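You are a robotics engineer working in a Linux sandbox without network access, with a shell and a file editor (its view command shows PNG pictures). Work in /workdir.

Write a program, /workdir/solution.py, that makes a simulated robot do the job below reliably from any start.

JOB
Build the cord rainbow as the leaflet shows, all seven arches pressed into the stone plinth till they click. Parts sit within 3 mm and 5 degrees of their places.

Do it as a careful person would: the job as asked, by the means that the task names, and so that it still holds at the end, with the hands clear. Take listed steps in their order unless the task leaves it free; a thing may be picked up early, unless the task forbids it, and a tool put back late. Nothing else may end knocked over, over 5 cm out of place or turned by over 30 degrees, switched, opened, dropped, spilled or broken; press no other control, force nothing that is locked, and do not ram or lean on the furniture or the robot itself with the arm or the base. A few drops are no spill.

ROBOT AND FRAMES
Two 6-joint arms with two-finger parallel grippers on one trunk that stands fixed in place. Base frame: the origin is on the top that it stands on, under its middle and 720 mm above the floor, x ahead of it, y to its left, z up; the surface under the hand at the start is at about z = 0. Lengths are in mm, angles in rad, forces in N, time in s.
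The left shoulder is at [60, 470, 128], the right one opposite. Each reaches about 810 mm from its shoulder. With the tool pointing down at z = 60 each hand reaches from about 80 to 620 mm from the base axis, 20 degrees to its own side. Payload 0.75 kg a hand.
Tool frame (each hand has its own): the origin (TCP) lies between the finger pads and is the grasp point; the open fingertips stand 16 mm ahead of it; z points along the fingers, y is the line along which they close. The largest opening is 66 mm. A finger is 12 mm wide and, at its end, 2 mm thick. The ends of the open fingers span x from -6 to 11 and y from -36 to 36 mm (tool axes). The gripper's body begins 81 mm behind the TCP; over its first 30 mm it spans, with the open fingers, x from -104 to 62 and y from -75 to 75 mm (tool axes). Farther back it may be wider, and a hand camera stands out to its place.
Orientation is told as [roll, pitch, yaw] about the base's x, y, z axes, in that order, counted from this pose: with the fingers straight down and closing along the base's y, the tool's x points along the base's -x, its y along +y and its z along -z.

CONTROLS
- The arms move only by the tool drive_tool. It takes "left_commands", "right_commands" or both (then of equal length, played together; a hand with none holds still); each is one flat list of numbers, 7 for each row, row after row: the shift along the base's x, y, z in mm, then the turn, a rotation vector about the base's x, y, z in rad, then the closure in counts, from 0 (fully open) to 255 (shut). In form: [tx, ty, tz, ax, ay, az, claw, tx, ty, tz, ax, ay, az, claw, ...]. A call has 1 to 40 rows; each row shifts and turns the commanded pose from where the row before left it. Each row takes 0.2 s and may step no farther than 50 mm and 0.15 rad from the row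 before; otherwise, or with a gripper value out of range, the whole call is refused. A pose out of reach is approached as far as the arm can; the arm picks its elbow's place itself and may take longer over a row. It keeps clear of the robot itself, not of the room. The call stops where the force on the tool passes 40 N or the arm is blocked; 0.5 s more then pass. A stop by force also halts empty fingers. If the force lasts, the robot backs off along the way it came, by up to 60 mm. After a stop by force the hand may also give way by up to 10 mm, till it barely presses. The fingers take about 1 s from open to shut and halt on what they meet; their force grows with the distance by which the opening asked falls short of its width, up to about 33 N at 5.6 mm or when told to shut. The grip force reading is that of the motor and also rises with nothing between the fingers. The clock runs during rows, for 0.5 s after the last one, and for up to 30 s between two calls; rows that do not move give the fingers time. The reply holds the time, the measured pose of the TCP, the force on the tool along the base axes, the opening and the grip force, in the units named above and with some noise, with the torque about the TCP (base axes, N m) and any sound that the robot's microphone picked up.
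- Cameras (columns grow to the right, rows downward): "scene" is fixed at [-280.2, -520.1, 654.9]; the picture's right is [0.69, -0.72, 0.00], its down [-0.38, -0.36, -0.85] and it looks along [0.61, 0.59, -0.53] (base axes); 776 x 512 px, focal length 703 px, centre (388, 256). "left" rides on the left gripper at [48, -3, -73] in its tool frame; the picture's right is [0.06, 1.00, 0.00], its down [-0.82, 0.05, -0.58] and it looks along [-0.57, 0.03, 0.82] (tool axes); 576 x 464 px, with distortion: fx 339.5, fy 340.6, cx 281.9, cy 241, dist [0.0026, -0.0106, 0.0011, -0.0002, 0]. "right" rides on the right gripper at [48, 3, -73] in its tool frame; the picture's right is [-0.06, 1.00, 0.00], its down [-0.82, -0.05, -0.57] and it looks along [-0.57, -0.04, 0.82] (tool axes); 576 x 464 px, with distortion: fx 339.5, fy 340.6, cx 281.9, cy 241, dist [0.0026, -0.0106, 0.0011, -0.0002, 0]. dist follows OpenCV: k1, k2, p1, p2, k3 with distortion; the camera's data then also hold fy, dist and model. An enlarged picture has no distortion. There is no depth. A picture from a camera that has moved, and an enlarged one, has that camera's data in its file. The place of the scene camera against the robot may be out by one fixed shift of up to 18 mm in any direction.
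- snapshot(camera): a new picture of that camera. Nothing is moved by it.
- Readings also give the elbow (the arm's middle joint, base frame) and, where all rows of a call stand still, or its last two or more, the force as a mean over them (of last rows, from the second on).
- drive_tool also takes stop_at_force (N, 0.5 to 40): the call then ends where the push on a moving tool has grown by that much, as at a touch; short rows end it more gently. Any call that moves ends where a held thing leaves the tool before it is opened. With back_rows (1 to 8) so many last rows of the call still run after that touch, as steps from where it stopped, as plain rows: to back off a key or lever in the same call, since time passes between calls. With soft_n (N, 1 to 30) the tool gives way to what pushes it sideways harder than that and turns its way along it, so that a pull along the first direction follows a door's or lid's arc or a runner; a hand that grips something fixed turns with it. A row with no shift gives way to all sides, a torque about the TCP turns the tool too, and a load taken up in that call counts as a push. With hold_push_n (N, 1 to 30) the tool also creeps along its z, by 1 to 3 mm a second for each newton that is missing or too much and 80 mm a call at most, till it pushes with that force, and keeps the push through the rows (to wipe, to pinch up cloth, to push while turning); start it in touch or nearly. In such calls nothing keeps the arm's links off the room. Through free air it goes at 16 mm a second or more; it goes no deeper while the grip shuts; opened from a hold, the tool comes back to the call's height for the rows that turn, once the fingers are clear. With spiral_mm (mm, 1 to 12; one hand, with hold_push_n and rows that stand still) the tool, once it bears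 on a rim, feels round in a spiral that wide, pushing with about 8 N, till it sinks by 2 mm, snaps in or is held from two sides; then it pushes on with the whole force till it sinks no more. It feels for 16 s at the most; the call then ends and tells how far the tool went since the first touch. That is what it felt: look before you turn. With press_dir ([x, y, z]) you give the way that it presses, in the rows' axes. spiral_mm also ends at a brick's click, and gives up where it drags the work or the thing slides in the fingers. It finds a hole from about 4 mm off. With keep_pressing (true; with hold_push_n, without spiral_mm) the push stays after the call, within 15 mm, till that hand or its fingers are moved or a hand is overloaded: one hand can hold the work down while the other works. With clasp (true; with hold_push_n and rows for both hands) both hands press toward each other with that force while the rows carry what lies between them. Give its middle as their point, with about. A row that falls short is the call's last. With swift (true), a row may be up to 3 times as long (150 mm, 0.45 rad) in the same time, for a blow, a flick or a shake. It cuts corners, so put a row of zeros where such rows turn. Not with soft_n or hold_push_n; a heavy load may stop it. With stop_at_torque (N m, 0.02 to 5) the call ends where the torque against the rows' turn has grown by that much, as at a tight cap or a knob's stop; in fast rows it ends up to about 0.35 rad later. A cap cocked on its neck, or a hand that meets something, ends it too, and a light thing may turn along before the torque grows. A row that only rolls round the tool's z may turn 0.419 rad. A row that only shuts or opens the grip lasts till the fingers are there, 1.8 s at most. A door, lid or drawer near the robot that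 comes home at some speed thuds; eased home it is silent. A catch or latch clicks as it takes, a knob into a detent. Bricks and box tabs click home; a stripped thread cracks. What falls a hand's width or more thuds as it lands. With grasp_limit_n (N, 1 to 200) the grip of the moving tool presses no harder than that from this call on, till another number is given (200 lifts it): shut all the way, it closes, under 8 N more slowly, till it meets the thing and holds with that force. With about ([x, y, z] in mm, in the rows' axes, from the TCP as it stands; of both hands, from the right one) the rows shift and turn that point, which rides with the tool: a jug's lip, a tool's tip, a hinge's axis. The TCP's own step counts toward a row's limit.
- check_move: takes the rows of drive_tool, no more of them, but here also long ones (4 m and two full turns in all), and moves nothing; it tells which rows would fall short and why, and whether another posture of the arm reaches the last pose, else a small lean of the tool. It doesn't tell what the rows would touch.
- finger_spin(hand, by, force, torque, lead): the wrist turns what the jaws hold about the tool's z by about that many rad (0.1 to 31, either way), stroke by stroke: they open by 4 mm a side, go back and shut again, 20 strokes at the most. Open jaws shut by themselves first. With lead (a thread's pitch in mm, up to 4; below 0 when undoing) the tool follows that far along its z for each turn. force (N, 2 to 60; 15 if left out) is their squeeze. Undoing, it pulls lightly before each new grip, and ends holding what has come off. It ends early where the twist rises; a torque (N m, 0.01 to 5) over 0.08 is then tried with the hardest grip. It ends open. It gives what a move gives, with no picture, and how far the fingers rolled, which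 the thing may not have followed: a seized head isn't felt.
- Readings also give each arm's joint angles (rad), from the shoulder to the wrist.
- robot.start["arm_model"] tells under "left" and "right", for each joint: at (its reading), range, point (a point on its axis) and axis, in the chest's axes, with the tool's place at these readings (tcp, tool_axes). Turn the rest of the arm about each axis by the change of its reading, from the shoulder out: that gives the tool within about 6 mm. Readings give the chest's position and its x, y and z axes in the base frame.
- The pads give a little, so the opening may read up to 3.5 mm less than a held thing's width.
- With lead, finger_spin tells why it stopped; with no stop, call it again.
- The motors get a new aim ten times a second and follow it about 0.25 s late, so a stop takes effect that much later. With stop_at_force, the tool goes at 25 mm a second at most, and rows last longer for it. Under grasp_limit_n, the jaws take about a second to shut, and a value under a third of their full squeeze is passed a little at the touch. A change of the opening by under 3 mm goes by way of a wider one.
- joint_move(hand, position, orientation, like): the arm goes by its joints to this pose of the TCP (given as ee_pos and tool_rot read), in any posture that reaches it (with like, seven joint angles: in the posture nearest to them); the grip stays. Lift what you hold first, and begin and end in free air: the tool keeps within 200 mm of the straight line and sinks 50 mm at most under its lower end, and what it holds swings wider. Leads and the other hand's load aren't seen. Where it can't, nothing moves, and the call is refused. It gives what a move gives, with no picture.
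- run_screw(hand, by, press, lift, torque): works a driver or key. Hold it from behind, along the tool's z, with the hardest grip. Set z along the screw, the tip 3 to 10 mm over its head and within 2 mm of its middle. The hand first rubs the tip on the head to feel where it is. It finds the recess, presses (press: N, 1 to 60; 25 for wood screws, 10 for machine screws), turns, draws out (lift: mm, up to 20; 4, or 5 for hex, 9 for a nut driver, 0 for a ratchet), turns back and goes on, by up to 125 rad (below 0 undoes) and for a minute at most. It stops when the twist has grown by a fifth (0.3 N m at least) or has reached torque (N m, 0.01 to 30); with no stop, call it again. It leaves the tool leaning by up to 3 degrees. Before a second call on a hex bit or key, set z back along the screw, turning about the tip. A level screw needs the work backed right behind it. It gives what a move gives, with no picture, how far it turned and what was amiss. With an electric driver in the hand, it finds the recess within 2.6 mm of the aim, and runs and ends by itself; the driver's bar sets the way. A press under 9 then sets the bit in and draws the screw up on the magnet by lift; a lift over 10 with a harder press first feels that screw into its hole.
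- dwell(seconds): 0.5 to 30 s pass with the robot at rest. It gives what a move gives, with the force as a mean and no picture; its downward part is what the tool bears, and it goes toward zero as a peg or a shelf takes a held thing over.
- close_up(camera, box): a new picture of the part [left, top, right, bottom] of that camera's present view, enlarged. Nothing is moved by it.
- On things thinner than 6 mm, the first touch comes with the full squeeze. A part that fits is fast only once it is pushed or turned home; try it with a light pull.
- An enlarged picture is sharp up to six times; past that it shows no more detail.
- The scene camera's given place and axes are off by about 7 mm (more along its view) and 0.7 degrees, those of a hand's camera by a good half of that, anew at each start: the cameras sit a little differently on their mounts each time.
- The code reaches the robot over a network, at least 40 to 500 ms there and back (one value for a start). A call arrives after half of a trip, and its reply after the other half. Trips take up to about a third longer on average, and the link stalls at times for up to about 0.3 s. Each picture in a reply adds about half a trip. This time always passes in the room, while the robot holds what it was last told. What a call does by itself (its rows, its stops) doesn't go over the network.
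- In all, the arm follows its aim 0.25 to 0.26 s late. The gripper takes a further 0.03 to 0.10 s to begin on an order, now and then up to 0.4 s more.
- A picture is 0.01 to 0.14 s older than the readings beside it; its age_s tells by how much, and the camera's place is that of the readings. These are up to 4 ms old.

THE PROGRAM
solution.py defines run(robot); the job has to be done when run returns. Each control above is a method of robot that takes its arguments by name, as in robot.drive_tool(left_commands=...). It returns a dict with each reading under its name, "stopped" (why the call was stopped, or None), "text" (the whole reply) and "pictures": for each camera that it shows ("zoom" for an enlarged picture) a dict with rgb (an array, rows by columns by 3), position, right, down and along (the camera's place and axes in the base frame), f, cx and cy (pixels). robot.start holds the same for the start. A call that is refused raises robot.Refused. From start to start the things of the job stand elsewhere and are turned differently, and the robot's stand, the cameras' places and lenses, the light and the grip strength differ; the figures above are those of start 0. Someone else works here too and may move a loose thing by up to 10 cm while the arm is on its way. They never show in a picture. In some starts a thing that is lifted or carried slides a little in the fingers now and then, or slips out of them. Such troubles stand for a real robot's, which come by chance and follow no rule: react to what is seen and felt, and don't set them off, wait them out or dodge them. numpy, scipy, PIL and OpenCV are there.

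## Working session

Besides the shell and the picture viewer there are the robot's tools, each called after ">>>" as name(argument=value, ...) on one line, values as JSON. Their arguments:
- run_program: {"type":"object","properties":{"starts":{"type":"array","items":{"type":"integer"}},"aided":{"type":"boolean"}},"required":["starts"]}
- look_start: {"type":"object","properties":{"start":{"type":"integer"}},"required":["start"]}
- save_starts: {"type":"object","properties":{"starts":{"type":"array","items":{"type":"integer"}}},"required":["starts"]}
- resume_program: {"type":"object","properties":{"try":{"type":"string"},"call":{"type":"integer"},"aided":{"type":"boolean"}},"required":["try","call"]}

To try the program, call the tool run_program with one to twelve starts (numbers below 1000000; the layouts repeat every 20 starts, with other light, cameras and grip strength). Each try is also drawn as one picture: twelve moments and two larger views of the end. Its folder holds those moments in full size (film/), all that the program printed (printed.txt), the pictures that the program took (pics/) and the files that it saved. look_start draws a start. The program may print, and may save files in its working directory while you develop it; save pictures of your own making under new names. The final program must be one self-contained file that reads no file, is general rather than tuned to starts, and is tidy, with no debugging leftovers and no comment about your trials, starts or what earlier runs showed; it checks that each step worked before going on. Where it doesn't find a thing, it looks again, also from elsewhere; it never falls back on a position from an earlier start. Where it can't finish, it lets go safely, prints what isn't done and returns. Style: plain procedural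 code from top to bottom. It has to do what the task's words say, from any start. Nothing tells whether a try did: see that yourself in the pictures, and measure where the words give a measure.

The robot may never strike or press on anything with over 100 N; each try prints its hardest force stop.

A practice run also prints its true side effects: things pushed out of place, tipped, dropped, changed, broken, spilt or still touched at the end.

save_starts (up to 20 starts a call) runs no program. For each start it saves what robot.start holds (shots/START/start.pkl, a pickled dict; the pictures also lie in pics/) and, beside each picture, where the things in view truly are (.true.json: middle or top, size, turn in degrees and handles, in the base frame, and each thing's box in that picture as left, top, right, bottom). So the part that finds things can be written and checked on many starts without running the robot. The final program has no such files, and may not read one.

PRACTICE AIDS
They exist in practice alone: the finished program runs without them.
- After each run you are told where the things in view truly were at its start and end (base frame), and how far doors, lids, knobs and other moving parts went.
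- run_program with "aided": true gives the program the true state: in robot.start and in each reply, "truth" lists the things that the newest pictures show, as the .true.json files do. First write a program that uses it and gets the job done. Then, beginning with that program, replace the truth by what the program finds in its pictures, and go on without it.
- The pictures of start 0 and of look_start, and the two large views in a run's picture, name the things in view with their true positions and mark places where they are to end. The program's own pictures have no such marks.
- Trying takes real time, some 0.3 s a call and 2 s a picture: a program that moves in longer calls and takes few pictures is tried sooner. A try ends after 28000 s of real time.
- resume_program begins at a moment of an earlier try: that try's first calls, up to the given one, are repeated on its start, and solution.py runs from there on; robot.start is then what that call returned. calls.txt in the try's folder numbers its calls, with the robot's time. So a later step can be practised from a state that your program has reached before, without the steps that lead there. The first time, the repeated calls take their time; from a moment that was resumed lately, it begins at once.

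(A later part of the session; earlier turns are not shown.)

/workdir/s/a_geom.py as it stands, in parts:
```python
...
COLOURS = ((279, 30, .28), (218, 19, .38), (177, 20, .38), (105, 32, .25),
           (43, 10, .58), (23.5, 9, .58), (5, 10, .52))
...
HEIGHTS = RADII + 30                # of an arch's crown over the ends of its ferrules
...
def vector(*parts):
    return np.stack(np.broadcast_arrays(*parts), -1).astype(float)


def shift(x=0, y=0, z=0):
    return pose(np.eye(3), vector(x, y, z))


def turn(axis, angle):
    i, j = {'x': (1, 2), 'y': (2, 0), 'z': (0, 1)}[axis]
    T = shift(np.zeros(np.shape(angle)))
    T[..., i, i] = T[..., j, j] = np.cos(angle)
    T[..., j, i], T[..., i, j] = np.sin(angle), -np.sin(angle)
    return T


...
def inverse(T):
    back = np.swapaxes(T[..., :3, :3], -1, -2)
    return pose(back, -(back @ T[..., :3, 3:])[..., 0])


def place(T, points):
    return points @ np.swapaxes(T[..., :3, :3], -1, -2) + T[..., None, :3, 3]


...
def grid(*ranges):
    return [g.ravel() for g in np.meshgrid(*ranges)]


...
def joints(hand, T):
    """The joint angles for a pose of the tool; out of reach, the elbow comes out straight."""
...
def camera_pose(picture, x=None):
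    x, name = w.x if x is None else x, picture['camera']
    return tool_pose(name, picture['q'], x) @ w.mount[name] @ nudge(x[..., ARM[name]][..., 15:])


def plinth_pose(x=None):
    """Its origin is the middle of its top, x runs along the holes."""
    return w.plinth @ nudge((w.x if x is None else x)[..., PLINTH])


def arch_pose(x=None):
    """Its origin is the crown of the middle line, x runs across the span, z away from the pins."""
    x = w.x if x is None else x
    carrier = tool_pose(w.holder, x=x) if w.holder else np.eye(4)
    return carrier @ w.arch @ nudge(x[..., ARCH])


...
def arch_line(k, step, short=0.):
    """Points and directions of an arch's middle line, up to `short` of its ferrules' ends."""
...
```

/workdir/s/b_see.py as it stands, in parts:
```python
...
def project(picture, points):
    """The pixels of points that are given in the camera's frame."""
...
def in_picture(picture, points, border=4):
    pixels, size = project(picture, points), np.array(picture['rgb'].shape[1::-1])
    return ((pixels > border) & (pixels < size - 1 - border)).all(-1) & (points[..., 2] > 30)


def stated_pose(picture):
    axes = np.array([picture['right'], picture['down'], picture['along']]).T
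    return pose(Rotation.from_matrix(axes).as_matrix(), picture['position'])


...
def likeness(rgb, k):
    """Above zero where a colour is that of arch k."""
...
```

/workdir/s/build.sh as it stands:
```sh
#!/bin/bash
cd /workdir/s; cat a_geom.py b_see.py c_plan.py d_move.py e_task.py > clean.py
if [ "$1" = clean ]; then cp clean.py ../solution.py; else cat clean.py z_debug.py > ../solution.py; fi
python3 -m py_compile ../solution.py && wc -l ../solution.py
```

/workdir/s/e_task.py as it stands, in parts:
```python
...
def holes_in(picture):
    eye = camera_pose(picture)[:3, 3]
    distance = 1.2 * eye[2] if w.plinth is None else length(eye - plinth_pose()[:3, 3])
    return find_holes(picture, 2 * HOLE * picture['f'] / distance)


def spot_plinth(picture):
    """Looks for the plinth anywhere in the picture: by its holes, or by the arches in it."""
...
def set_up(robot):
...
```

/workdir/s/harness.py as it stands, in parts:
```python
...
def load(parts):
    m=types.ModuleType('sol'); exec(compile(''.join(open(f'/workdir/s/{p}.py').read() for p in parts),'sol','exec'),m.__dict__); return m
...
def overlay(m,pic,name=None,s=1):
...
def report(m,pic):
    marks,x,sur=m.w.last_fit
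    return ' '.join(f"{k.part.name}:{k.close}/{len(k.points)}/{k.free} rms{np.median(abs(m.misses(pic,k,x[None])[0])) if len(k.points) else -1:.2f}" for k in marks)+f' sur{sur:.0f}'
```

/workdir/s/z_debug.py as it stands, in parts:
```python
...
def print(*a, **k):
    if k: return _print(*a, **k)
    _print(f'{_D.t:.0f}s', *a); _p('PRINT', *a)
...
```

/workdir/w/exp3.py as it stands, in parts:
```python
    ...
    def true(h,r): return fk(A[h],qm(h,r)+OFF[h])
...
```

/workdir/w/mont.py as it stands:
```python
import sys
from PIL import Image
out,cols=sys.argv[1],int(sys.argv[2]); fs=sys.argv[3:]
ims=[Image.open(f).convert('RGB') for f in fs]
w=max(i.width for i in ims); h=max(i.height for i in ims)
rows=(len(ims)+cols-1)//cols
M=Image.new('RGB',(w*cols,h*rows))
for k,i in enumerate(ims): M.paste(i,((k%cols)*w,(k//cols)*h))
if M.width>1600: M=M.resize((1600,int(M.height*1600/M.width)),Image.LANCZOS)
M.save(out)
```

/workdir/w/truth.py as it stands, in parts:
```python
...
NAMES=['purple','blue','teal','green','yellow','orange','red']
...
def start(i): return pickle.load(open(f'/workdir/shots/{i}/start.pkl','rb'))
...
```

View /tmp/m.png

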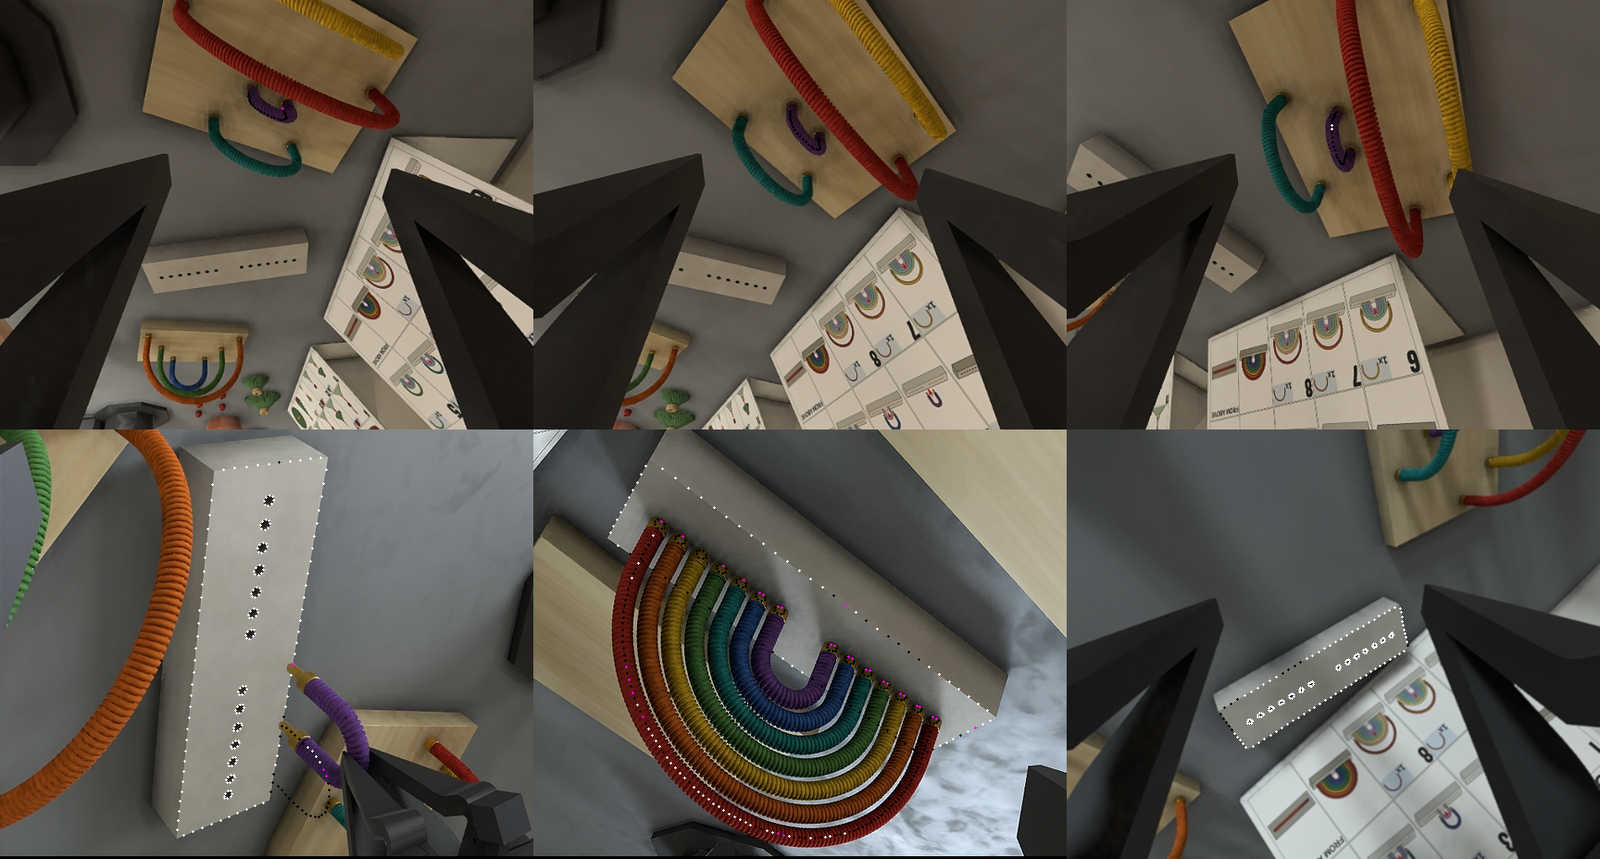

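```bash
cd /workdir; cat > solution.py <<'E'
import numpy as np
def run(robot):
    print(robot.start['text'][:60].replace('\n',' '), [l for l in robot.start['text'].splitlines() if 'heard' in l])
    for i in range(16):
        r=robot.drive_tool(right_commands=[0,0,1.5,0,0,0,255]+[0,0,0,0,0,0,255]*2)
        print(i,r['right_ee_pos'],r['right_ft_force'],[l for l in r['text'].splitlines() if 'heard' in l])
E
awk '$1>100 && $1<125' runs/011_start29/log.txt | cut -c1-190; sed -n '91,98p' runs/011_start27/calls.txt
```

```text
 100.5 #45 straight l 20.0 err [-0.8 -1.3 -4.9] 0.7deg  F [-0.3, -1.1, -10.0] w 11.0 play 
 102.8 #46 straight l 52.0 err [ 1.2 -0.3 -4.8] 1.1deg  F [-0.2, -0.1, -8.6] w 11.0 play [ -5  -1  -4  39 -14  -2  -1   6  -8  -3 -10  -1]
 102.8 #46 > insert left 0
 106.6 #47 go r [ 196.7 -193.5  296.7] err [ 0.1 -2.6  4.6] 0.9deg w 65.8
 106.6 #48 track r  ok plinth:190/191/192 sur1
 112.7 #49 go l [263.2 108.  143.9] err [-1.2 -0.7 -9. ] 1.7deg w 11.0
 112.7 #49 > check_held left 0
 112.7 #50 track r  BAD ['arch'] plinth:184/185/186 arch:4/6/18 sur14 dtips [0. 0. 0. 0. 0. 0.] held [ 2.8  0.  10.4] [0. 0. 0.]
 112.7 #50 track r  ok plinth:188/188/189 sur3
 112.7 #50 track r  BAD ['arch'] arch:4/6/18 sur11 dtips [0. 0. 0. 0. 0. 0.] held [ 2.8  0.  10.4] [0. 0. 0.]
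 112.7 #50 track r  ok arch:18/18/18 sur3 dtips [2.7 4.5 2.6 2.8 5.8 1.8] held [ 4.5  1.  10. ] [3.6 1.2 1.4]
 112.7 #50 < check_held False
 119.2 #51 go r [389.  -82.4 280.1] err [ 0.  -0.3  0.7] 2.0deg w 65.8
 119.2 #51 > check_held left 0
 119.2 #52 track r  ok plinth:191/191/191 arch:21/21/21 sur4 dtips [-4.  -3.7  0.9 -3.9 -3.3 -1.2] held [4.6 0.9 9.8] [0.9 4.2 1.8]
 119.2 #52 < check_held True
 119.2 #53 track l  ok arch:13/13/13 sur1 dtips [-0.  -0.2 -0.  -0.  -0.2 -0. ] held [ 3.1 -0.2  9.8] [0.7 4.2 2. ]
 121.4 #54 straight l 1.3 err [-1.9 -0.9 -4.7] 1.3deg pins [-0.8  1.5 30.2 -0.8  1.5 31. ] F [6.2, -14.1, 1.7] w 11.0 play [ -2   7 -11  32 -14  -1 -11   1  -9  -3  -7   8]
 122.8 #55 straight l 5.2 err [-0.9 -0.5 -3.8] 0.7deg pins [-0.3  0.5 31.2 -0.3  0.5 31.7] F [6.5, -13.1, -1.1] w 11.0 play [  2  12 -15  28 -14  -1 -17  -6  -5   0  -2  14]
 124.1 #56 straight l 4.0 err [-0.3  0.  -2.6] 0.2deg pins [-0.3  0.7 32.7 -0.3  0.7 32.7] F [-1.4, 0.5, -8.4] w 11.0 play [  3  12 -17  26 -16  -1 -18  -6  -5   2  -2  14]
91 191.7 s drive_tool
92 193.1 s drive_tool
93 194.8 s drive_tool
94 196.4 s drive_tool
95 198.2 s drive_tool
96 200.3 s drive_tool
97 202.7 s drive_tool
98 205.1 s drive_tool
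```

>>> resume_program(try="011_start27", call=93)

```text
start 27: the program ran to its end; ended at 213 s after 16 calls; force stops 0; side effects: rainbow blue is still touched; picture: runs/012_start27/film.png
truly, at the start (base frame, mm): stone plinth middle [218.0, 67.0, 17.0], turned 148.0 degrees; purple cord arch middle [241.0, 261.0, 43.0], turned 1.0 degrees; blue cord arch middle [336.0, -218.0, 50.0], turned 8.0 degrees; teal cord arch middle [242.0, 217.0, 57.0], turned 1.0 degrees; green cord arch middle [330.0, -174.0, 64.0], turned 8.0 degrees; yellow cord arch middle [240.0, 349.0, 71.0], turned 1.0 degrees; orange cord arch middle [324.0, -131.0, 78.0], turned 8.0 degrees; red cord arch middle [241.0, 305.0, 85.0], turned 1.0 degrees; rainbow leaflet middle [571.0, 79.0, 133.0], turned -88.0 degrees; small fringe tier middle [360.0, -450.0, 18.0], turned -159.0 degrees; arch rack middle [330.0, -174.0, 11.0], turned -82.0 degrees; arch rack middle [241.0, 283.0, 11.0], turned -89.0 degrees; spacer bead middle [270.0, -515.0, 8.0], turned 90.0 degrees; tree leaflet middle [579.0, -490.0, 133.0], turned -90.0 degrees; large fringe tier middle [390.0, -580.0, 22.0], turned 127.0 degrees
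truly, at the end (base frame, mm): stone plinth middle [218.0, 66.0, 17.0], turned 148.0 degrees; purple cord arch middle [218.0, 66.0, 55.0], turned -32.0 degrees; blue cord arch middle [217.0, 65.0, 67.0], turned -32.0 degrees; teal cord arch middle [242.0, 217.0, 57.0], turned 1.0 degrees; green cord arch middle [329.0, -174.0, 64.0], turned 8.0 degrees; yellow cord arch middle [240.0, 349.0, 71.0], turned 1.0 degrees; orange cord arch middle [323.0, -131.0, 78.0], turned 8.0 degrees; red cord arch middle [241.0, 305.0, 85.0], turned 1.0 degrees; arch rack middle [241.0, 283.0, 11.0], turned -89.0 degrees; rainbow leaflet middle [571.0, 79.0, 133.0], turned -88.0 degrees; arch rack middle [329.0, -174.0, 11.0], turned -82.0 degrees
time: 191.6 left_ee_pos: [385.1, 103.0, 252.4] left_tool_rot ['heard: snap']
0 [214.3, 71.7, 106.3] [1.9, 3.4, 14.4] ['heard: pop']
1 [214.3, 71.7, 106.4] [-0.6, -4.7, 9.4] []
2 [214.3, 71.6, 106.4] [-0.2, -6.0, 7.0] []
3 [214.1, 71.2, 106.0] [-2.9, -16.4, 0.6] ['heard: snap']
4 [214.2, 71.2, 106.0] [-2.7, -15.9, 0.4] []
5 [214.2, 71.2, 106.0] [-2.4, -15.7, -2.0] []
6 [214.2, 71.2, 106.0] [-3.2, -15.0, -2.7] []
7 [214.2, 71.2, 106.0] [-3.2, -17.3, -3.9] []
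8 [214.2, 71.2, 106.0] [-2.7, -17.2, -4.5] []
9 [213.8, 71.1, 106.2] [-3.4, -14.3, -5.2] []
10 [213.6, 70.8, 106.3] [-2.8, -17.5, -7.2] []
11 [213.3, 70.0, 107.0] [-3.0, -14.2, -4.4] ['heard: pop']
12 [213.4, 70.1, 107.9] [-3.1, -14.3, -4.9] []
13 [213.5, 70.4, 109.0] [-2.8, -13.8, -4.2] []
14 [213.2, 70.4, 110.4] [-3.0, -13.6, -4.8] []
15 [213.1, 70.1, 110.9] [-2.4, -11.6, -5.4] []
```

```bash
cd /workdir/s; ./build.sh >/dev/null; cat > tcol.py <<'E'
from harness import *
import cv2,glob
m=load(['a_geom','b_see','c_plan','d_move','e_task'])
for f in ['../runs/011_start30/bad_29_1.pkl','../runs/011_start30/bad_35_4.pkl','../runs/011_start24/bad_294_1.pkl']:
    st,pic,names,holes=pickle.load(open(f,'rb')); vars(m.w).update(pickle.loads(st)); w=m.w
    pts=m.arch_line(w.k,HH:=m.HEIGHTS[w.k]/5,10)[0]
    px=m.project(pic,m.place(m.inverse(m.camera_pose(pic))@m.arch_pose(),pts)).round().astype(int)
    rgb=cv2.GaussianBlur(pic['rgb'].astype(np.float32),(0,0),1)
    c=rgb[px[:,1],px[:,0]]; hsv=cv2.cvtColor(c[None],cv2.COLOR_RGB2HSV)[0]
    print(f); print(hsv.T)
    px=m.project(pic,m.place(m.inverse(m.camera_pose(pic))@m.plinth_pose(),m.vector(*m.grid(np.linspace(-110,110,9),(-22,22)),0))).round().astype(int)
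    print('plinth',np.median(rgb[px[:,1],px[:,0]],0))
    k=w.k; like=m.likeness(cv2.GaussianBlur(pic['rgb'].astype(np.float32),(0,0),.8),k)
    im=pic['rgb'][...,::-1].copy(); im2=im.copy(); im2[like>0]=(0,255,0)
    cv2.imwrite('/tmp/c%s.png'%f[-8:-4].strip('_'),np.hstack([cv2.convertScaleAbs(im,alpha=1.8),im2]))
E
python3 tcol.py; python3 ../w/mont.py /tmp/m.png 1 /tmp/c29_1.png /tmp/c94_1.png
```

```text
../runs/011_start30/bad_29_1.pkl
[[305.49 306.16 303.74 300.66 300.54 298.38 297.41 293.48 297.52 301.91 304.77]
 [  0.6    0.53   0.49   0.49   0.48   0.48   0.49   0.5    0.5    0.5    0.55]
 [ 25.8   36.01  42.93  42.04  48.21  50.84  47.37  49.13  42.33  39.49  33.27]]
plinth [136.19 123.12 104.14]
../runs/011_start30/bad_35_4.pkl
[[301.13 305.54 306.47 300.02 297.09 297.59 297.78 296.15 305.33 303.22 305.34]
 [  0.58   0.5    0.49   0.47   0.47   0.47   0.48   0.51   0.51   0.56   0.55]
 [ 25.85  40.19  42.21  47.48  49.4   49.03  49.44  42.28  36.86  31.33  32.03]]
plinth [34.05 30.98 27.44]
../runs/011_start24/bad_294_1.pkl
[[ 5.28  4.85  4.25  3.01  5.02  4.7   4.84  4.98  6.02  4.88  5.93  5.41  4.7 ]
 [ 0.9   0.85  0.86  0.88  0.86  0.87  0.87  0.85  0.85  0.81  0.85  0.88  0.84]
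 [53.   68.11 74.8  69.19 84.14 77.77 78.34 80.62 85.52 90.11 79.72 72.36 73.07]]
plinth [94.86 93.03 87.6 ]
```

View /tmp/m.png

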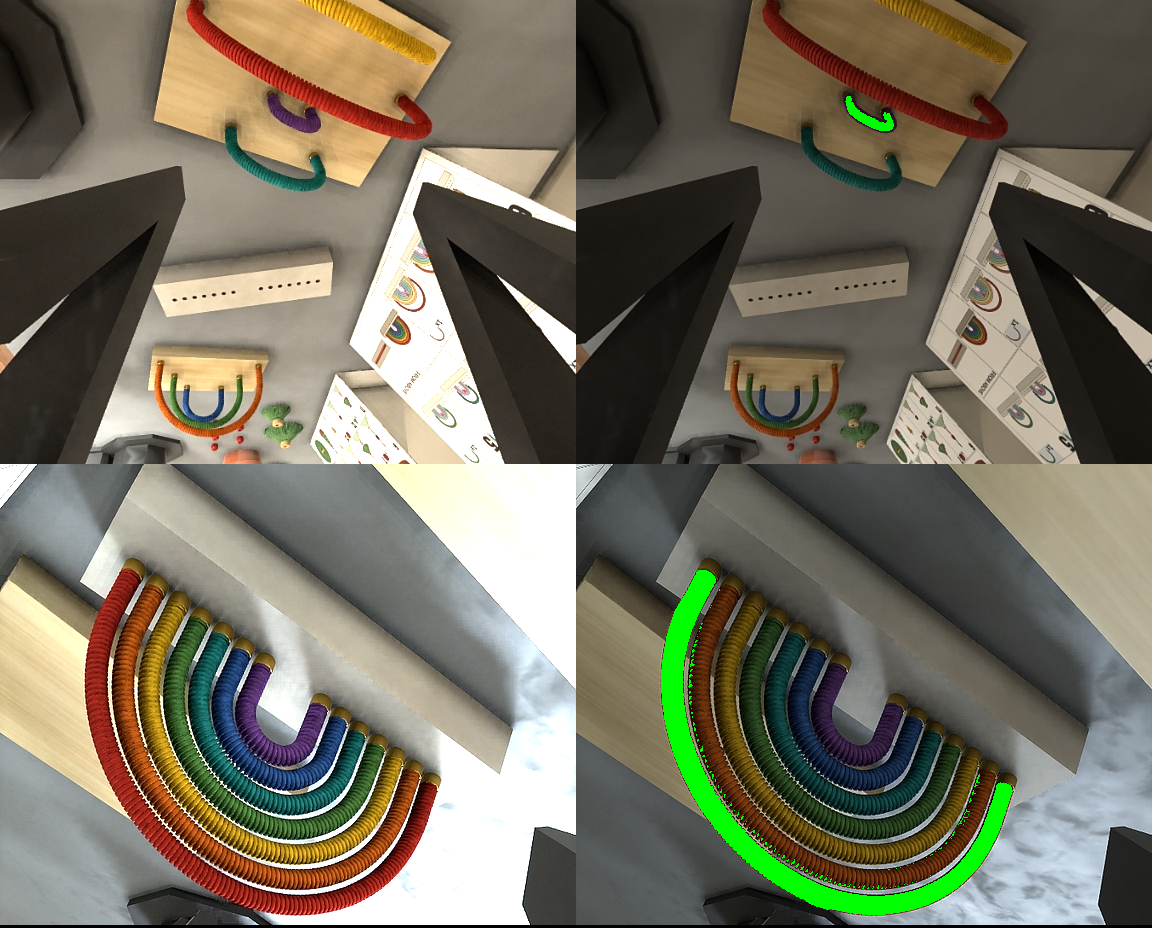

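```bash
cd /workdir/s; cat ../w/truth.py; cat > tcol2.py <<'E'
from harness import *
import cv2,glob,json
m=load(['a_geom','b_see'])
rows=[]
for i in range(40):
    S=pickle.load(open(f'../shots/{i}/start.pkl','rb'))
    for cam in ('scene','left','right'):
        pic=S['pictures'][cam]; th={t['name']:t for t in json.load(open(f'../shots/{i}/pics/000_{cam}.true.json'))['things']}
        if 'stone plinth' not in th: continue
        t=th['stone plinth']; T=m.shift(*t['centre'][:2],34)@m.turn('z',np.radians(t['yaw']))
        P=m.place(m.inverse(m.stated_pose(pic))@T,m.vector(*m.grid(np.linspace(-100,100,15),(-15,15)),0))
        ok=m.in_picture(pic,P)
        if ok.sum()<20: continue
        px=m.project(pic,P[ok]).round().astype(int); rgb=cv2.GaussianBlur(pic['rgb'].astype(np.float32),(0,0),.8)
        c=rgb[px[:,1],px[:,0]]; sat=np.ptp(c,axis=1)/c.max(1); c=c[(sat<.33)&(c.max(1)>50)]
        if len(c)<12: continue
        pl=np.median(c/c[:,1:2],0)
        for k in range(7):
            t=th.get(m.NAMES[k]+' cord arch')
            if not t: continue
            l,tp,r,b=t['box']; sub=rgb[max(tp,0):b,max(l,0):r]
            if sub.size==0: continue
            hsv=cv2.cvtColor(sub,cv2.COLOR_RGB2HSV); h,tol,ls=m.COLOURS[k]
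            mask=np.uint8((abs((hsv[...,0]-h+180)%360-180)<tol*(1.4 if k<4 else 1))&(hsv[...,1]>ls)&(hsv[...,1]*hsv[...,2]>8))
            mask=cv2.erode(mask,np.ones((3,3)))>0
            if mask.sum()>40: rows.append((i,cam,k,pl,np.median(sub[mask],0)))
pl=np.array([r[3] for r in rows]); ref=np.median(pl,0); print('ref',ref,pl.min(0),pl.max(0),len(rows),sum(r[1]!='scene' for r in rows))
for k in range(7):
    R=[r for r in rows if r[2]==k]; out=[]
    for g in (0,.7,1,1.2):
        c=np.array([r[4]*(ref/r[3])**g for r in R],np.float32); hsv=cv2.cvtColor(c[None],cv2.COLOR_RGB2HSV)[0]; h=(hsv[:,0]+30)%360-30
        out.append(f'h {np.median(h):.0f} sd {h.std():.1f} [{h.min():.0f},{h.max():.0f}] s[{hsv[:,1].min():.2f},{np.median(hsv[:,1]):.2f}]')
    print(m.NAMES[k],len(R),' | '.join(out))
E
python3 tcol2.py
```

```text
import json,pickle,numpy as np
NAMES=['purple','blue','teal','green','yellow','orange','red']
def layout(i):
    T={}
    for c in ['scene','left','right']:
        for t in json.load(open(f'/workdir/shots/{i}/pics/000_{c}.true.json'))['things']:
            T[t['name'].replace(' cord arch','')]=t
    return T
def start(i): return pickle.load(open(f'/workdir/shots/{i}/start.pkl','rb'))
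_layout=layout
def layout(i):
    L=_layout(i)
    if 'red' not in L: L['red']=dict(L['purple'],centre=[(L['purple']['centre'][j]+L['yellow']['centre'][j])/2 for j in range(3)])
    return LTraceback (most recent call last):
  File "/workdir/s/tcol2.py", line 21, in <module>
    l,tp,r,b=t['box']; sub=rgb[max(tp,0):b,max(l,0):r]
             ~^^^^^^^
KeyError: 'box'
```

```bash
cd /workdir/s; sed -i "s/if not t: continue/if not t or 'box' not in t: continue/" tcol2.py; python3 tcol2.py
```

```text
ref [1.04 1.   0.92] [0.97 1.   0.86] [1.09 1.   0.99] 291 24
purple 39 h 277 sd 6.5 [266,295] s[0.47,0.51] | h 276 sd 4.0 [271,291] s[0.48,0.51] | h 276 sd 3.5 [272,289] s[0.48,0.51] | h 276 sd 3.6 [272,288] s[0.47,0.51]
blue 36 h 218 sd 1.1 [216,220] s[0.63,0.67] | h 218 sd 0.6 [217,219] s[0.62,0.67] | h 218 sd 0.6 [216,219] s[0.61,0.67] | h 218 sd 0.6 [216,219] s[0.61,0.67]
teal 43 h 177 sd 3.0 [172,184] s[0.63,0.71] | h 177 sd 1.8 [173,181] s[0.64,0.70] | h 177 sd 1.8 [173,180] s[0.63,0.71] | h 177 sd 2.0 [172,180] s[0.63,0.71]
green 44 h 102 sd 4.9 [93,115] s[0.40,0.49] | h 101 sd 3.2 [93,110] s[0.42,0.49] | h 102 sd 3.0 [93,108] s[0.42,0.49] | h 102 sd 3.1 [93,106] s[0.43,0.49]
yellow 42 h 43 sd 1.5 [41,47] s[0.77,0.84] | h 43 sd 0.7 [42,44] s[0.78,0.83] | h 43 sd 0.7 [42,45] s[0.78,0.83] | h 43 sd 0.9 [41,45] s[0.78,0.83]
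orange 44 h 23 sd 0.8 [22,25] s[0.76,0.84] | h 23 sd 0.5 [22,24] s[0.76,0.84] | h 23 sd 0.5 [22,24] s[0.76,0.84] | h 23 sd 0.5 [22,24] s[0.76,0.84]
red 43 h 5 sd 0.6 [4,7] s[0.76,0.82] | h 5 sd 0.5 [4,6] s[0.77,0.81] | h 5 sd 0.5 [4,6] s[0.78,0.81] | h 5 sd 0.5 [4,6] s[0.78,0.81]
```

```bash
cd /workdir; awk '$1>131 && $1<170' runs/011_start31/log.txt | cut -c1-175; echo; awk '$1<66' runs/011_start35/log.txt | cut -c1-200 | tail -32
```

```text
 133.6 #67 go l [182.2 -11.1 228.5] err [-2.4  1.8 -9.1] 1.1deg w 65.5
 133.6 #68 > spot_arches
 133.6 #68 < spot_arches missing [] {1: [289, -95], 2: [316, 427], 3: [287, -50], 4: [323, 555], 5: [285, -7], 6: [321, 517]}
 133.6 #68 track l  ok arch:37/37/37 sur1 dtips [-0.4  0.  -0.1 -0.5  0.3 -0.1]
 133.6 #68 > plan_grasp 1
 133.6 #68 < plan_grasp left (array([-30.,  -5.]), np.float64(7.5), np.float64(0.1078805093663362), np.float64(4.106249688909989), np.float64(2.1266001574592543), np.float64(7
 136.3 #69 open l 22.0 -> 21.9 0.1 shifted [ 0.7 -1.8 -0.2]
 139.4 #70 go l [262.7 -90.7 126.8] err [  1.    1.  -11.1] 0.8deg w 21.9
 140.7 #71 straight l 11.2 err [ -1.7   0.3 -11.6] 1.1deg  F [-3.6, 26.3, -5.1] w 21.9 play [ -1   2 -13  18 -26  -3  -6   4  -4   9  -7   8]
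 141.9 #72 straight l 11.7 err [-0.7 -0.6 -7.9] 0.9deg  F [-0.5, 6.7, -6.6] w 21.9 play [ -1   3 -18  18 -32  -8  -6   4   1  14  -7   6]
 141.9 #73 track l  ok arch:18/18/18 sur5 dtips [ 1.2 -1.4 -0.3  1.  -0.8 -0.3]
 143.9 #74 straight l 28.0 err [-1.9  0.7 -9.6] 0.5deg  F [0.3, -5.0, 5.6] w 21.9 play [ -1   4 -18  16 -32 -22  -6   4  10  15   2   8]
 145.2 #75 straight l 9.8 err [ 0.2 -1.1  0.9] 0.3deg  F [-3.2, 14.1, -5.6] w 21.9 play [ -1   4 -20  16 -27 -18  -6   4   9  14   0   6]
 145.2 #76 track l  ok arch:16/16/16 sur1 dtips [ 0.2 -0.1  0.   0.2 -0.2  0. ]
 146.9 #77 TRUTH CHANGE green cord arch [288. -52.  64.   3.   0.] -> [288. -51.  64.   3.   2.]
 146.9 #77 straight l 18.6 err [ 1.6  2.2 -5.8] 0.3deg  F [-0.2, -4.9, 4.4] w 21.9 play [ -1   2 -20  19 -44 -35  -6   1  20  25   5  11]
 148.2 #78 TRUTH CHANGE green cord arch [288. -51.  64.   3.   2.] -> [288. -52.  64.   3.   0.]
 148.2 #78 straight l 6.4 err [ 0.6  1.  -2.8] 0.4deg  F [-4.5, 26.0, -2.6] w 21.9 play [ -1   2 -20  18 -48 -35  -9   1  20  26   5  14]
 149.5 #79 straight l 3.1 err [ 0.1 -0.5  3.5] 0.2deg  F [-0.6, 7.9, -6.0] w 21.9 play [ -1   2 -22  18 -37 -28 -11   1  13  18   3   9]
 150.7 #80 straight l 3.5 err [-0.5  0.7 -4.4] 0.3deg  F [4.0, -23.1, -0.5] w 21.9 play [ -1   2 -23  18 -44 -35 -11   0  16  21   8  14]
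 152.0 #81 straight l 4.5 err [-0.2 -0.3  2.4] 0.1deg  F [-1.4, 4.1, -6.3] w 21.9 play [ -1   3 -24  18 -37 -28 -11   0  11  16   6  12]
 153.5 #82 TRUTH CHANGE blue cord arch [291. -96.  50.   3.   0.] -> [291. -96.  51.   1.   0.]
 153.5 #82 open l 0 -> 10.9 33.0 shifted [-0.6 -0.2 -1.2]
 155.3 #83 straight l 20.0 err [ 0.2  1.1 -4.1] 0.6deg  F [-6.3, 27.6, -5.5] w 10.9 play 
 156.6 #84 straight l 12.0 err [-0.9 -0.4 -3.3] 0.6deg  F [-5.3, 27.2, -5.4] w 10.9 play [ -1   3 -24  18 -43 -28  -8   0  11  20   2   8]
 156.6 #84 > insert left 1
 161.0 #85 go r [214.   -3.  395.9] err [0.7 1.7 3. ] 1.1deg w 65.9
 161.0 #86 track r  ok plinth:88/88/88 0:29/29/29 sur0
 161.0 #86 PRINT no free way for the left hand
 161.0 #86 > insert left 1
 164.8 #87 go r [273.9  -9.8 365.2] err [1.9 3.3 3. ] 1.3deg w 65.9
 164.8 #88 track r  ok plinth:169/169/170 0:29/29/29 sur1

  19.8 #10 track l holes ok plinth:187/187/192 sur5
  24.6 #11 go l [330.1 -14.2 230.2] err [-0.1 -1.1 -2.4] 1.2deg w 66.3
  24.6 #12 track l holes ok plinth:187/188/192 sur2
  29.3 #13 go l [168.6  -4.4 220.3] err [-1.5 -0.9 -3.9] 1.3deg w 66.3
  29.3 #14 track l  ok plinth:188/192/192 sur1
  36.2 #15 go l [475.7 134.1 323.8] err [ 2.1 -2.5  0.9] 1.1deg w 66.3
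  36.2 #16 track l holes ok plinth:189/189/189 sur3
  36.2 #16 track l  ok fingers:48/48/48 sur2
  36.2 #16 < calibrate [ 10.3  -6.2   3.7 -15.5 -16.1  13.2   2.5   0.9  -1.6   0.    1.7  -0.8  -0.5   0.    0.3  -0.   -2.3  -4.5   5.5  -1.9  -6.8] plinth [432.5  12.   34. ]
  36.2 #16 > calibrate right
  43.2 #17 go l [247.  432.4 336.6] err [-3.  -0.2  6.6] 1.0deg w 66.3
  46.0 #18 go r [ 341.5 -225.4  244.4] err [-2.   1.   0.7] 0.4deg w 66.0
  46.0 #19 track r holes ok plinth:192/192/192 sur20
  49.2 #20 go r [223.5  12.6 242.2] err [-1.  -0.1 -1.3] 1.0deg w 66.0
  49.2 #21 track r holes BAD ['plinth'] plinth:179/179/184 sur94
  49.2 #21 > spot_plinth
  49.2 #21 track r holes BAD ['plinth'] plinth:189/189/192 sur79
  49.2 #21 < spot_plinth False
  49.2 #21 > find_plinth
  51.3 #22 go r [249.1 -19.4 254. ] err [ 0.1 -0.8 -3.4] 1.1deg w 66.0
  51.3 #23 > spot_plinth
  51.3 #23 track r holes BAD ['plinth'] plinth:158/160/164 sur70
  51.3 #23 < spot_plinth False
  56.1 #24 TRUTH tree leaflet [ 629. -540.  133.  -90.    0.]
  56.1 #24 go r [ 370.8 -258.   279.9] err [-0.9 -0.1  1.1] 1.2deg w 66.0
  56.1 #25 > spot_plinth
  56.1 #25 track r holes ok plinth:192/192/192 sur44
  56.1 #25 < spot_plinth True
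  61.6 #26 go r [453.1 -35.3 312.6] err [-1.2  3.1 -3.7] 1.8deg w 66.0
  61.6 #27 track r holes ok plinth:179/179/179 sur25
  63.4 #28 go r [505.9 -75.7 324.7] err [ 2.7  2.  -4.7] 1.6deg w 66.0
  63.4 #29 track r holes ok plinth:192/192/192 sur36
```

```bash
cd /workdir; grep -h "< calibrate" runs/011_start*/log.txt | cut -c14-150; for k in 24 26 27 29 31 32 33 34 35 36 37; do echo -n "$k: "; grep -o "sur[0-9]*" runs/011_start$k/log.txt | tr -d 'sur' | sort -n | tail -7 | tr '\n' ' '; echo; done
```

```text
calibrate [ 3.1  5.2 10.2 -4.3 63.  38.1 -5.1 -1.  -3.4  0.  -0.3  1.3 -0.7  0.5  0.   0.1  3.5 -3.5  1.   3.7 -1.2] plinth [310.2  58.8 
calibrate [  6.3  -1.9   2.7  46.7 -14.  -38.8   1.9   2.    3.3  -0.6  -0.8   0.4  -0.9  -0.5  -0.3  -0.5  -6.   -3.    2.7  -7.3   5.1]
calibrate [  2.6  -3.    7.4 -41.   -9.1  31.7   1.4  -0.1  -0.9   0.1   0.1   1.5  -1.    0.3   0.2   0.4   0.7  -3.1   0.5  -0.4  -0.7]
calibrate [ 15.9   2.1   3.6 -42.6 -32.8 -56.8   1.6  -1.6  -3.3  -0.8   1.    0.2   0.9  -0.3   0.1  -3.4  -1.3  -0.4  -3.2  -4.9  -2.9]
calibrate [  1.7 -12.    4.1 -51.8 -27.9 -49.6   2.2  -0.8  -1.1   0.2   0.1  -0.   -1.4   0.3   0.8   1.6  -0.3  -7.6   2.    2.7   3. ]
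calibrate [-12.2   4.1  -4.7  -8.6  38.8 -30.6   4.4  -3.5  -4.2   0.4   0.4   0.3   1.4   0.1  -0.8  -0.2  -1.5  -5.1  -2.   -2.5   3. ]
calibrate [  2.3  -1.5   6.9 -17.4  28.3   6.3   2.9  -2.    0.4   0.2  -0.    0.4  -0.6  -0.9   0.1  -1.8  -3.6   1.2   6.5   2.8   4.4]
calibrate [ -6.1   1.1   7.9  25.6  22.6 -84.    0.4  -0.6  -3.1   0.2   0.1   1.4   0.9  -0.6   0.2   0.3  -1.1   3.   -5.2  -1.3  -4. ]
calibrate [ 11.8  -3.1  10.4 -58.7 -40.3  27.3  -3.1   0.8  -1.2   0.1   0.4   1.5   0.1  -0.2   0.9  -5.4  -0.1   1.8  -2.1  -1.8  -7.3]
calibrate [-9.5 -5.6 13.9  7.5  5.7 50.2  0.5 -3.4 -5.7  0.4 -0.5  1.7 -1.7  0.  -0.5 -3.1 -1.8  2.1 -2.5 -2.3 -2.6] plinth [330.2 194.8 
calibrate [  3.8  -6.1   3.5 -35.   10.4 -27.3   4.6   1.4  -3.7   0.2  -0.1  -0.8   0.1  -0.3   0.8   0.3   0.8   7.2  -9.9  -0.6  -4.3]
calibrate [ 4.3 -0.3  3.3  6.7 -8.2 17.   4.1 -0.6 -0.4 -0.8 -0.4  1.6 -1.3  0.3 -0.3 -3.1 -2.1 -0.4 -0.7 -2.9  3.9] plinth [213.7 251.  
calibrate [ -1.5  -3.6  -3.5 -24.3  -3.4 -24.4   2.7  -0.7   1.4  -0.5   0.7  -0.3   0.3   0.    0.5  -1.1  -3.1  -2.2  -3.8  -3.4   3.6]
calibrate [-21.7 -10.   11.9  72.1   0.8  43.8   6.3   3.2   6.1   0.5  -1.7   1.7  -0.9   0.5  -0.1  -3.    4.1  -3.5  -1.4   1.1  -0.4]
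calibrate [ -5.3  -3.    3.   27.7   0.1 -30.8  -0.8  -1.7  -3.3  -0.1  -0.1   0.2  -1.2  -0.3   0.7   2.5   1.4  -3.7   2.5  -3.3   5.5]
calibrate [  3.8   8.3   3.9 -43.1   4.1  27.9  -3.5  -0.4   1.2  -0.2   0.1   0.1   0.8  -1.   -0.3  -2.2   0.7  -5.2   3.   -7.    6.4]
calibrate [-0.2 -2.7  2.4 13.   4.1 -4.8  0.5 -2.5  2.7  0.1  0.1 -1.1 -0.3  0.1  0.3  3.2  2.2  1.9  1.5 -4.8 -1.9] plinth [232.8 -35.3 
calibrate [-17.3   0.3  -3.7  38.3  -2.1 -56.1   2.3  -0.7   4.4   0.5   0.7  -1.2   0.5   0.4  -0.   -3.6   0.5  -4.2   2.3  -0.8   3.1]
calibrate [ 10.3  -6.2   3.7 -15.5 -16.1  13.2   2.5   0.9  -1.6   0.    1.7  -0.8  -0.5   0.    0.3  -0.   -2.3  -4.5   5.5  -1.9  -6.8]
calibrate [  1.3  -9.4   1.9 -18.3   4.8   9.4  -9.3  -4.5   0.3  -0.5   1.9 -11.6  -0.3  -1.7   0.5   2.2  -1.9  -4.2 -10.6   8.   11. ]
calibrate [-3.7 -5.9  7.6 -7.1 11.4 19.3  2.2  0.5 -0.8  0.1  0.  -0.8 -1.3 -0.5 -0.3  1.5  2.2  2.6 -2.1  1.8 -0.4] plinth [337.4 218.1 
calibrate [ -1.1  10.6  -3.8   4.5  11.8 -32.9  -0.2   1.1   0.1   0.1  -0.    1.5   0.9  -0.9   0.    0.3  -0.    0.3   1.2   4.2   4.2]
calibrate [  0.   -9.2   4.6 -41.6  18.9 -82.8   1.8  -0.7  -2.    0.3   0.3  -0.1  -0.4  -0.3   0.3  -0.7   1.6 -10.6   3.1  -2.5   3.7]
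calibrate [  5.   -1.9   3.4 -10.2  33.2 -45.3  -0.   -1.8   3.   -0.3   0.1  -0.3   0.5  -0.7   0.2   3.7  -3.7   9.2  -3.7  -1.8   2.8]
24: 5 5 6 7 8 8 11 
26: 4 5 5 5 5 6 8 
27: 6 6 7 8 11 12 15 
29: 4 5 5 7 8 11 14 
31: 5 5 5 6 6 6 8 
32: 6 7 7 7 8 9 13 
33: 7 8 9 9 11 13 32 
34: 6 6 6 7 8 9 12 
35: 32 34 36 44 70 79 94 
36: 4 4 5 5 5 5 8 
37: 5 5 5 5 5 7 8 
```

```bash
cd /workdir; grep -E "track|calibrate" runs/011_start35/log.txt | cut -c1-120 | head -40 | awk '{print}' | grep -o "#.*" | head -30; ls runs/011_start35/pics/*.png | head -24 | xargs -n1 basename | tr '\n' ' '; cat runs/011_start35/pics/$(ls runs/011_start35/pics | grep json | sed -n 6p)
```

```text
#7 track r holes ok plinth:121/157/157 sur15
#7 > calibrate left
#10 track l holes ok plinth:187/187/192 sur5
#12 track l holes ok plinth:187/188/192 sur2
#14 track l  ok plinth:188/192/192 sur1
#16 track l holes ok plinth:189/189/189 sur3
#16 track l  ok fingers:48/48/48 sur2
#16 < calibrate [ 10.3  -6.2   3.7 -15.5 -16.1  13.2   2.5   0.9  -1.6   0.    1.7  -0.8  -0.5   0.    0.3  -0.  
#16 > calibrate right
#19 track r holes ok plinth:192/192/192 sur20
#21 track r holes BAD ['plinth'] plinth:179/179/184 sur94
#21 track r holes BAD ['plinth'] plinth:189/189/192 sur79
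#23 track r holes BAD ['plinth'] plinth:158/160/164 sur70
#25 track r holes ok plinth:192/192/192 sur44
#27 track r holes ok plinth:179/179/179 sur25
#29 track r holes ok plinth:192/192/192 sur36
#31 track r holes ok plinth:165/192/192 sur32
#31 track r  ok fingers:48/48/48 sur11
#31 < calibrate [  1.3  -9.4   1.9 -18.3   4.8   9.4  -9.3  -4.5   0.3  -0.5   1.9 -11.6  -0.3  -1.7   0.5   2.2 
#52 track l  ok arch:16/16/16 sur0 dtips [ 0.1  0.1 -0.   0.8  0.1 -0. ]
#57 track l  ok arch:17/17/17 sur2 dtips [-1.2 -0.  -0.1 -1.1 -0.  -0.1]
#61 track l  ok arch:15/15/15 sur0 dtips [-0.1  0.1  0.   0.   0.1  0. ]
#71 track r  ok plinth:184/187/192 sur28
#73 track r  ok plinth:182/186/187 arch:16/16/18 sur11 dtips [-0.3  0.7  0.7 -0.3  1.4  0.8] held [4.5 0.1 9.5] [
#75 track r  ok plinth:189/190/190 arch:21/21/21 sur15 dtips [ 3.4 -3.4 -2.1  3.4 -3.  -1.8] held [ 6.9  1.  10.1
#76 track l  ok arch:13/13/14 sur8 dtips [-0.1  0.6  0.2 -0.2  0.7  0.1] held [ 6.5 -1.4 10.2] [ 0.7 -0.3  1.7]
#81 track r  ok plinth:186/188/188 arch:21/21/22 sur1 dtips [ 0.   0.  -0.1  0.   0.  -0.1] held [ 6.5 -1.4 10.3]
#98 track r  ok plinth:170/171/171 arch:29/29/29 sur2 dtips [ 0.1 -0.1 -0.1  0.1 -0.  -0.1]
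#101 track r  ok arch:33/33/34 sur3 dtips [ 0.4  0.6 -0.7  0.8  0.7 -0.5]
#106 track r  ok arch:18/18/24 sur6 dtips [-2.  -0.9 -0.5 -1.7 -0.8 -0.5]
000_left.png 000_right.png 000_scene.png 005_left.png 009_right.png 013_left.png 015_left.png 018_left.png 021_left.png 025_right.png 028_right.png 030_right.png 033_right.png 036_right.png 038_right.png 041_right.png 045_left.png 049_right.png 054_left.png 058_right.png 062_left.png 066_right.png 070_left.png 076_left.png {"position": [300.9, 294.2, 321.2], "right": [0.7845, 0.5904, -0.1896], "down": [0.5694, -0.5647, 0.5973], "along": [0.2456, -0.5766, -0.7792], "f": 339.5, "cx": 281.9, "cy": 241.0, "fy": 340.6, "dist": [0.0026, -0.0106, 0.0011, -0.0002, 0], "model": "radial", "age_s": 0.018}
```

```bash
cd /workdir/s; cat > t35.py <<'E'
from harness import *
import cv2,json,glob
m=load(['a_geom','b_see','c_plan','d_move','e_task']); w=m.w
S=pickle.load(open('../shots/35/start.pkl','rb'))
m.set_up(types.SimpleNamespace(start=S))
def pic(f):
    p=json.load(open(f+'.json')); p['rgb']=cv2.imread(f+'.png')[...,::-1].copy(); cam=f.split('_')[-1]
    p=dict(p,camera=cam,q=m.joints(cam,m.stated_pose(p)@m.inverse(w.mount[cam]))); w.q[cam]=p['q']; return p
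p=pic('../runs/011_start35/pics/009_right')
print(m.spot_plinth(p),report(m,p), m.holes_in(p)[0]); overlay(m,p,'/tmp/m.png',2)
E
python3 t35.py;  grep -h "track" ../runs/011_start*/log.txt | grep -o "plinth:[0-9/]*" | tr ':/' '  ' | awk '$3>0{print int(20*$2/$3)*5}' | sort -n | uniq -c | tr '\n' ';'
```

```text
True plinth:121/157/157 rms0.52 sur15 [-90. -76. -62. -48. -34. -20.  20.  34.  48.  62.  76.  90. 104.]
      1 60;      1 65;      7 70;     13 75;     23 80;     37 85;     86 90;    198 95;    137 100;
```

View /tmp/m.png

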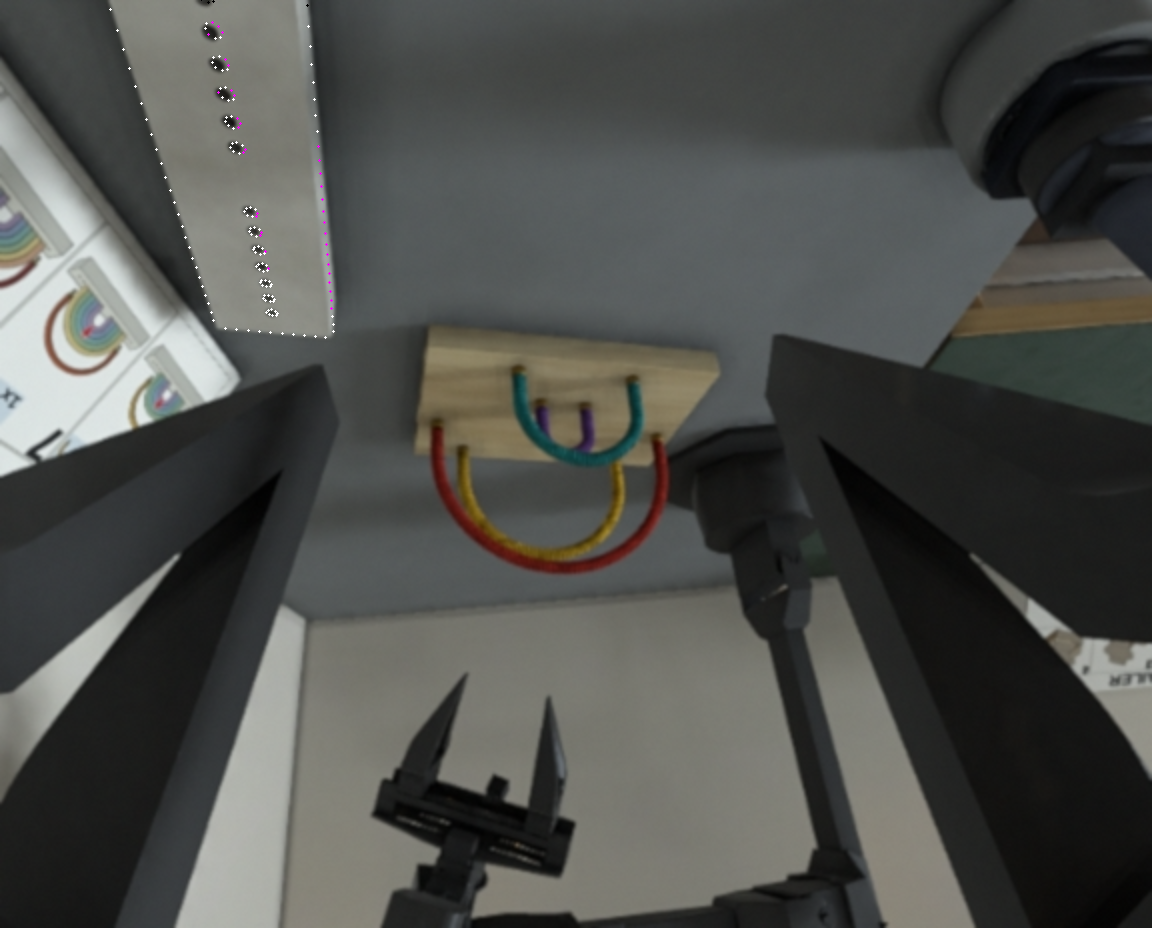

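```bash
cd /workdir; python3 -c "
import pickle;S=pickle.load(open('shots/33/start.pkl','rb'));print(S['arm_model']['left']['range'],S['arm_model']['right']['range'])"; cat > solution.py <<'E'
import numpy as np
def show(r): print({k:r[k] for k in ('left_ee_pos','right_ee_pos','left_ft_force','right_ft_force','left_width')},r['stopped'])
def run(robot):
    show(robot.start); print([l for l in robot.start['text'].splitlines() if not l.startswith(('left','right','chest'))][:6])
    show(robot.drive_tool(left_commands=[0,0,0,0,0,0,255]*3))
    show(robot.drive_tool(right_commands=[0,0,0,0,0,0,2]*3))
    r=robot.snapshot(camera='right'); print(list(r), r['text'][:200])
    robot.close_up(camera='scene',box=[250,150,550,400])
E
grep -E "#28[67] " runs/011_start33/log.txt | head -1
```

```text
[[-3.05433, 3.05433], [-1.81514, 1.22173], [0.0, 0.0], [0.03491, 3.10669], [-3.05433, 3.05433], [-1.8326, 2.19911], [-3.05433, 3.05433]] [[-3.05433, 3.05433], [-1.81514, 1.22173], [0.0, 0.0], [0.03491, 3.10669], [-3.05433, 3.05433], [-1.8326, 2.19911], [-3.05433, 3.05433]]
 572.1 #286 go r [ 286.9 -251.9  326. ] err [2.5 1.1 9.9] 1.4deg w 65.3
```

>>> resume_program(try="011_start33", call=288)

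```text
start 33: the program ran to its end; ended at 574 s after 4 calls; force stops 0; side effects: none; picture: runs/013_start33/film.png
truly, at the start (base frame, mm): stone plinth middle [255.0, 83.0, 17.0], turned -170.0 degrees; purple cord arch middle [317.0, 306.0, 43.0], turned -10.0 degrees; blue cord arch middle [243.0, -119.0, 50.0], turned 4.0 degrees; teal cord arch middle [309.0, 263.0, 57.0], turned -10.0 degrees; green cord arch middle [241.0, -75.0, 64.0], turned 4.0 degrees; yellow cord arch middle [333.0, 393.0, 71.0], turned -10.0 degrees; orange cord arch middle [238.0, -31.0, 78.0], turned 4.0 degrees; red cord arch middle [325.0, 350.0, 85.0], turned -10.0 degrees; arch rack middle [241.0, -75.0, 11.0], turned -86.0 degrees; rainbow leaflet middle [527.0, -14.0, 133.0], turned -82.0 degrees; arch rack middle [321.0, 328.0, 11.0], turned -100.0 degrees; small fringe tier middle [360.0, -450.0, 18.0], turned -159.0 degrees
truly, at the end (base frame, mm): stone plinth middle [255.0, 83.0, 17.0], turned -170.0 degrees; purple cord arch middle [255.0, 83.0, 55.0], turned 10.0 degrees; blue cord arch middle [255.0, 83.0, 62.0], turned 10.0 degrees; teal cord arch middle [255.0, 83.0, 69.0], turned 10.0 degrees; green cord arch middle [255.0, 83.0, 76.0], turned 10.0 degrees; yellow cord arch middle [255.0, 83.0, 83.0], turned 10.0 degrees; orange cord arch middle [255.0, 83.0, 90.0], turned 10.0 degrees; red cord arch middle [247.0, 169.0, 28.0], turned -5.0 degrees; arch rack middle [321.0, 328.0, 11.0], turned -100.0 degrees; rainbow leaflet middle [527.0, -14.0, 133.0], turned -82.0 degrees; arch rack middle [241.0, -75.0, 11.0], turned -86.0 degrees
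{'left_ee_pos': [280.9, 143.2, 281.4], 'right_ee_pos': [283.9, -250.2, 332.8], 'left_ft_force': [9.7, -13.8, 7.8], 'right_ft_force': [-2.3, -0.4, -3.2], 'left_width': 0.2} stopped in row 14 (left hand): the held thing left the tool; the commanded pose is now the measured one
['time: 570.4', 'heard: thud', 'stopped in row 14 (left hand): the held thing left the tool; the commanded pose is now the measured one']
{'left_ee_pos': [281.0, 144.2, 281.5], 'right_ee_pos': [283.9, -250.1, 332.9], 'left_ft_force': [8.2, -14.2, 6.8], 'right_ft_force': [-2.8, -0.9, -2.5], 'left_width': 0.2} None
{'left_ee_pos': [280.9, 144.4, 281.5], 'right_ee_pos': [283.9, -250.1, 333.0], 'left_ft_force': [7.3, -11.8, 5.9], 'right_ft_force': [-2.6, 0.0, -2.9], 'left_width': 0.2} None
['stopped', 'text', 'taken', 'pictures'] taken
```

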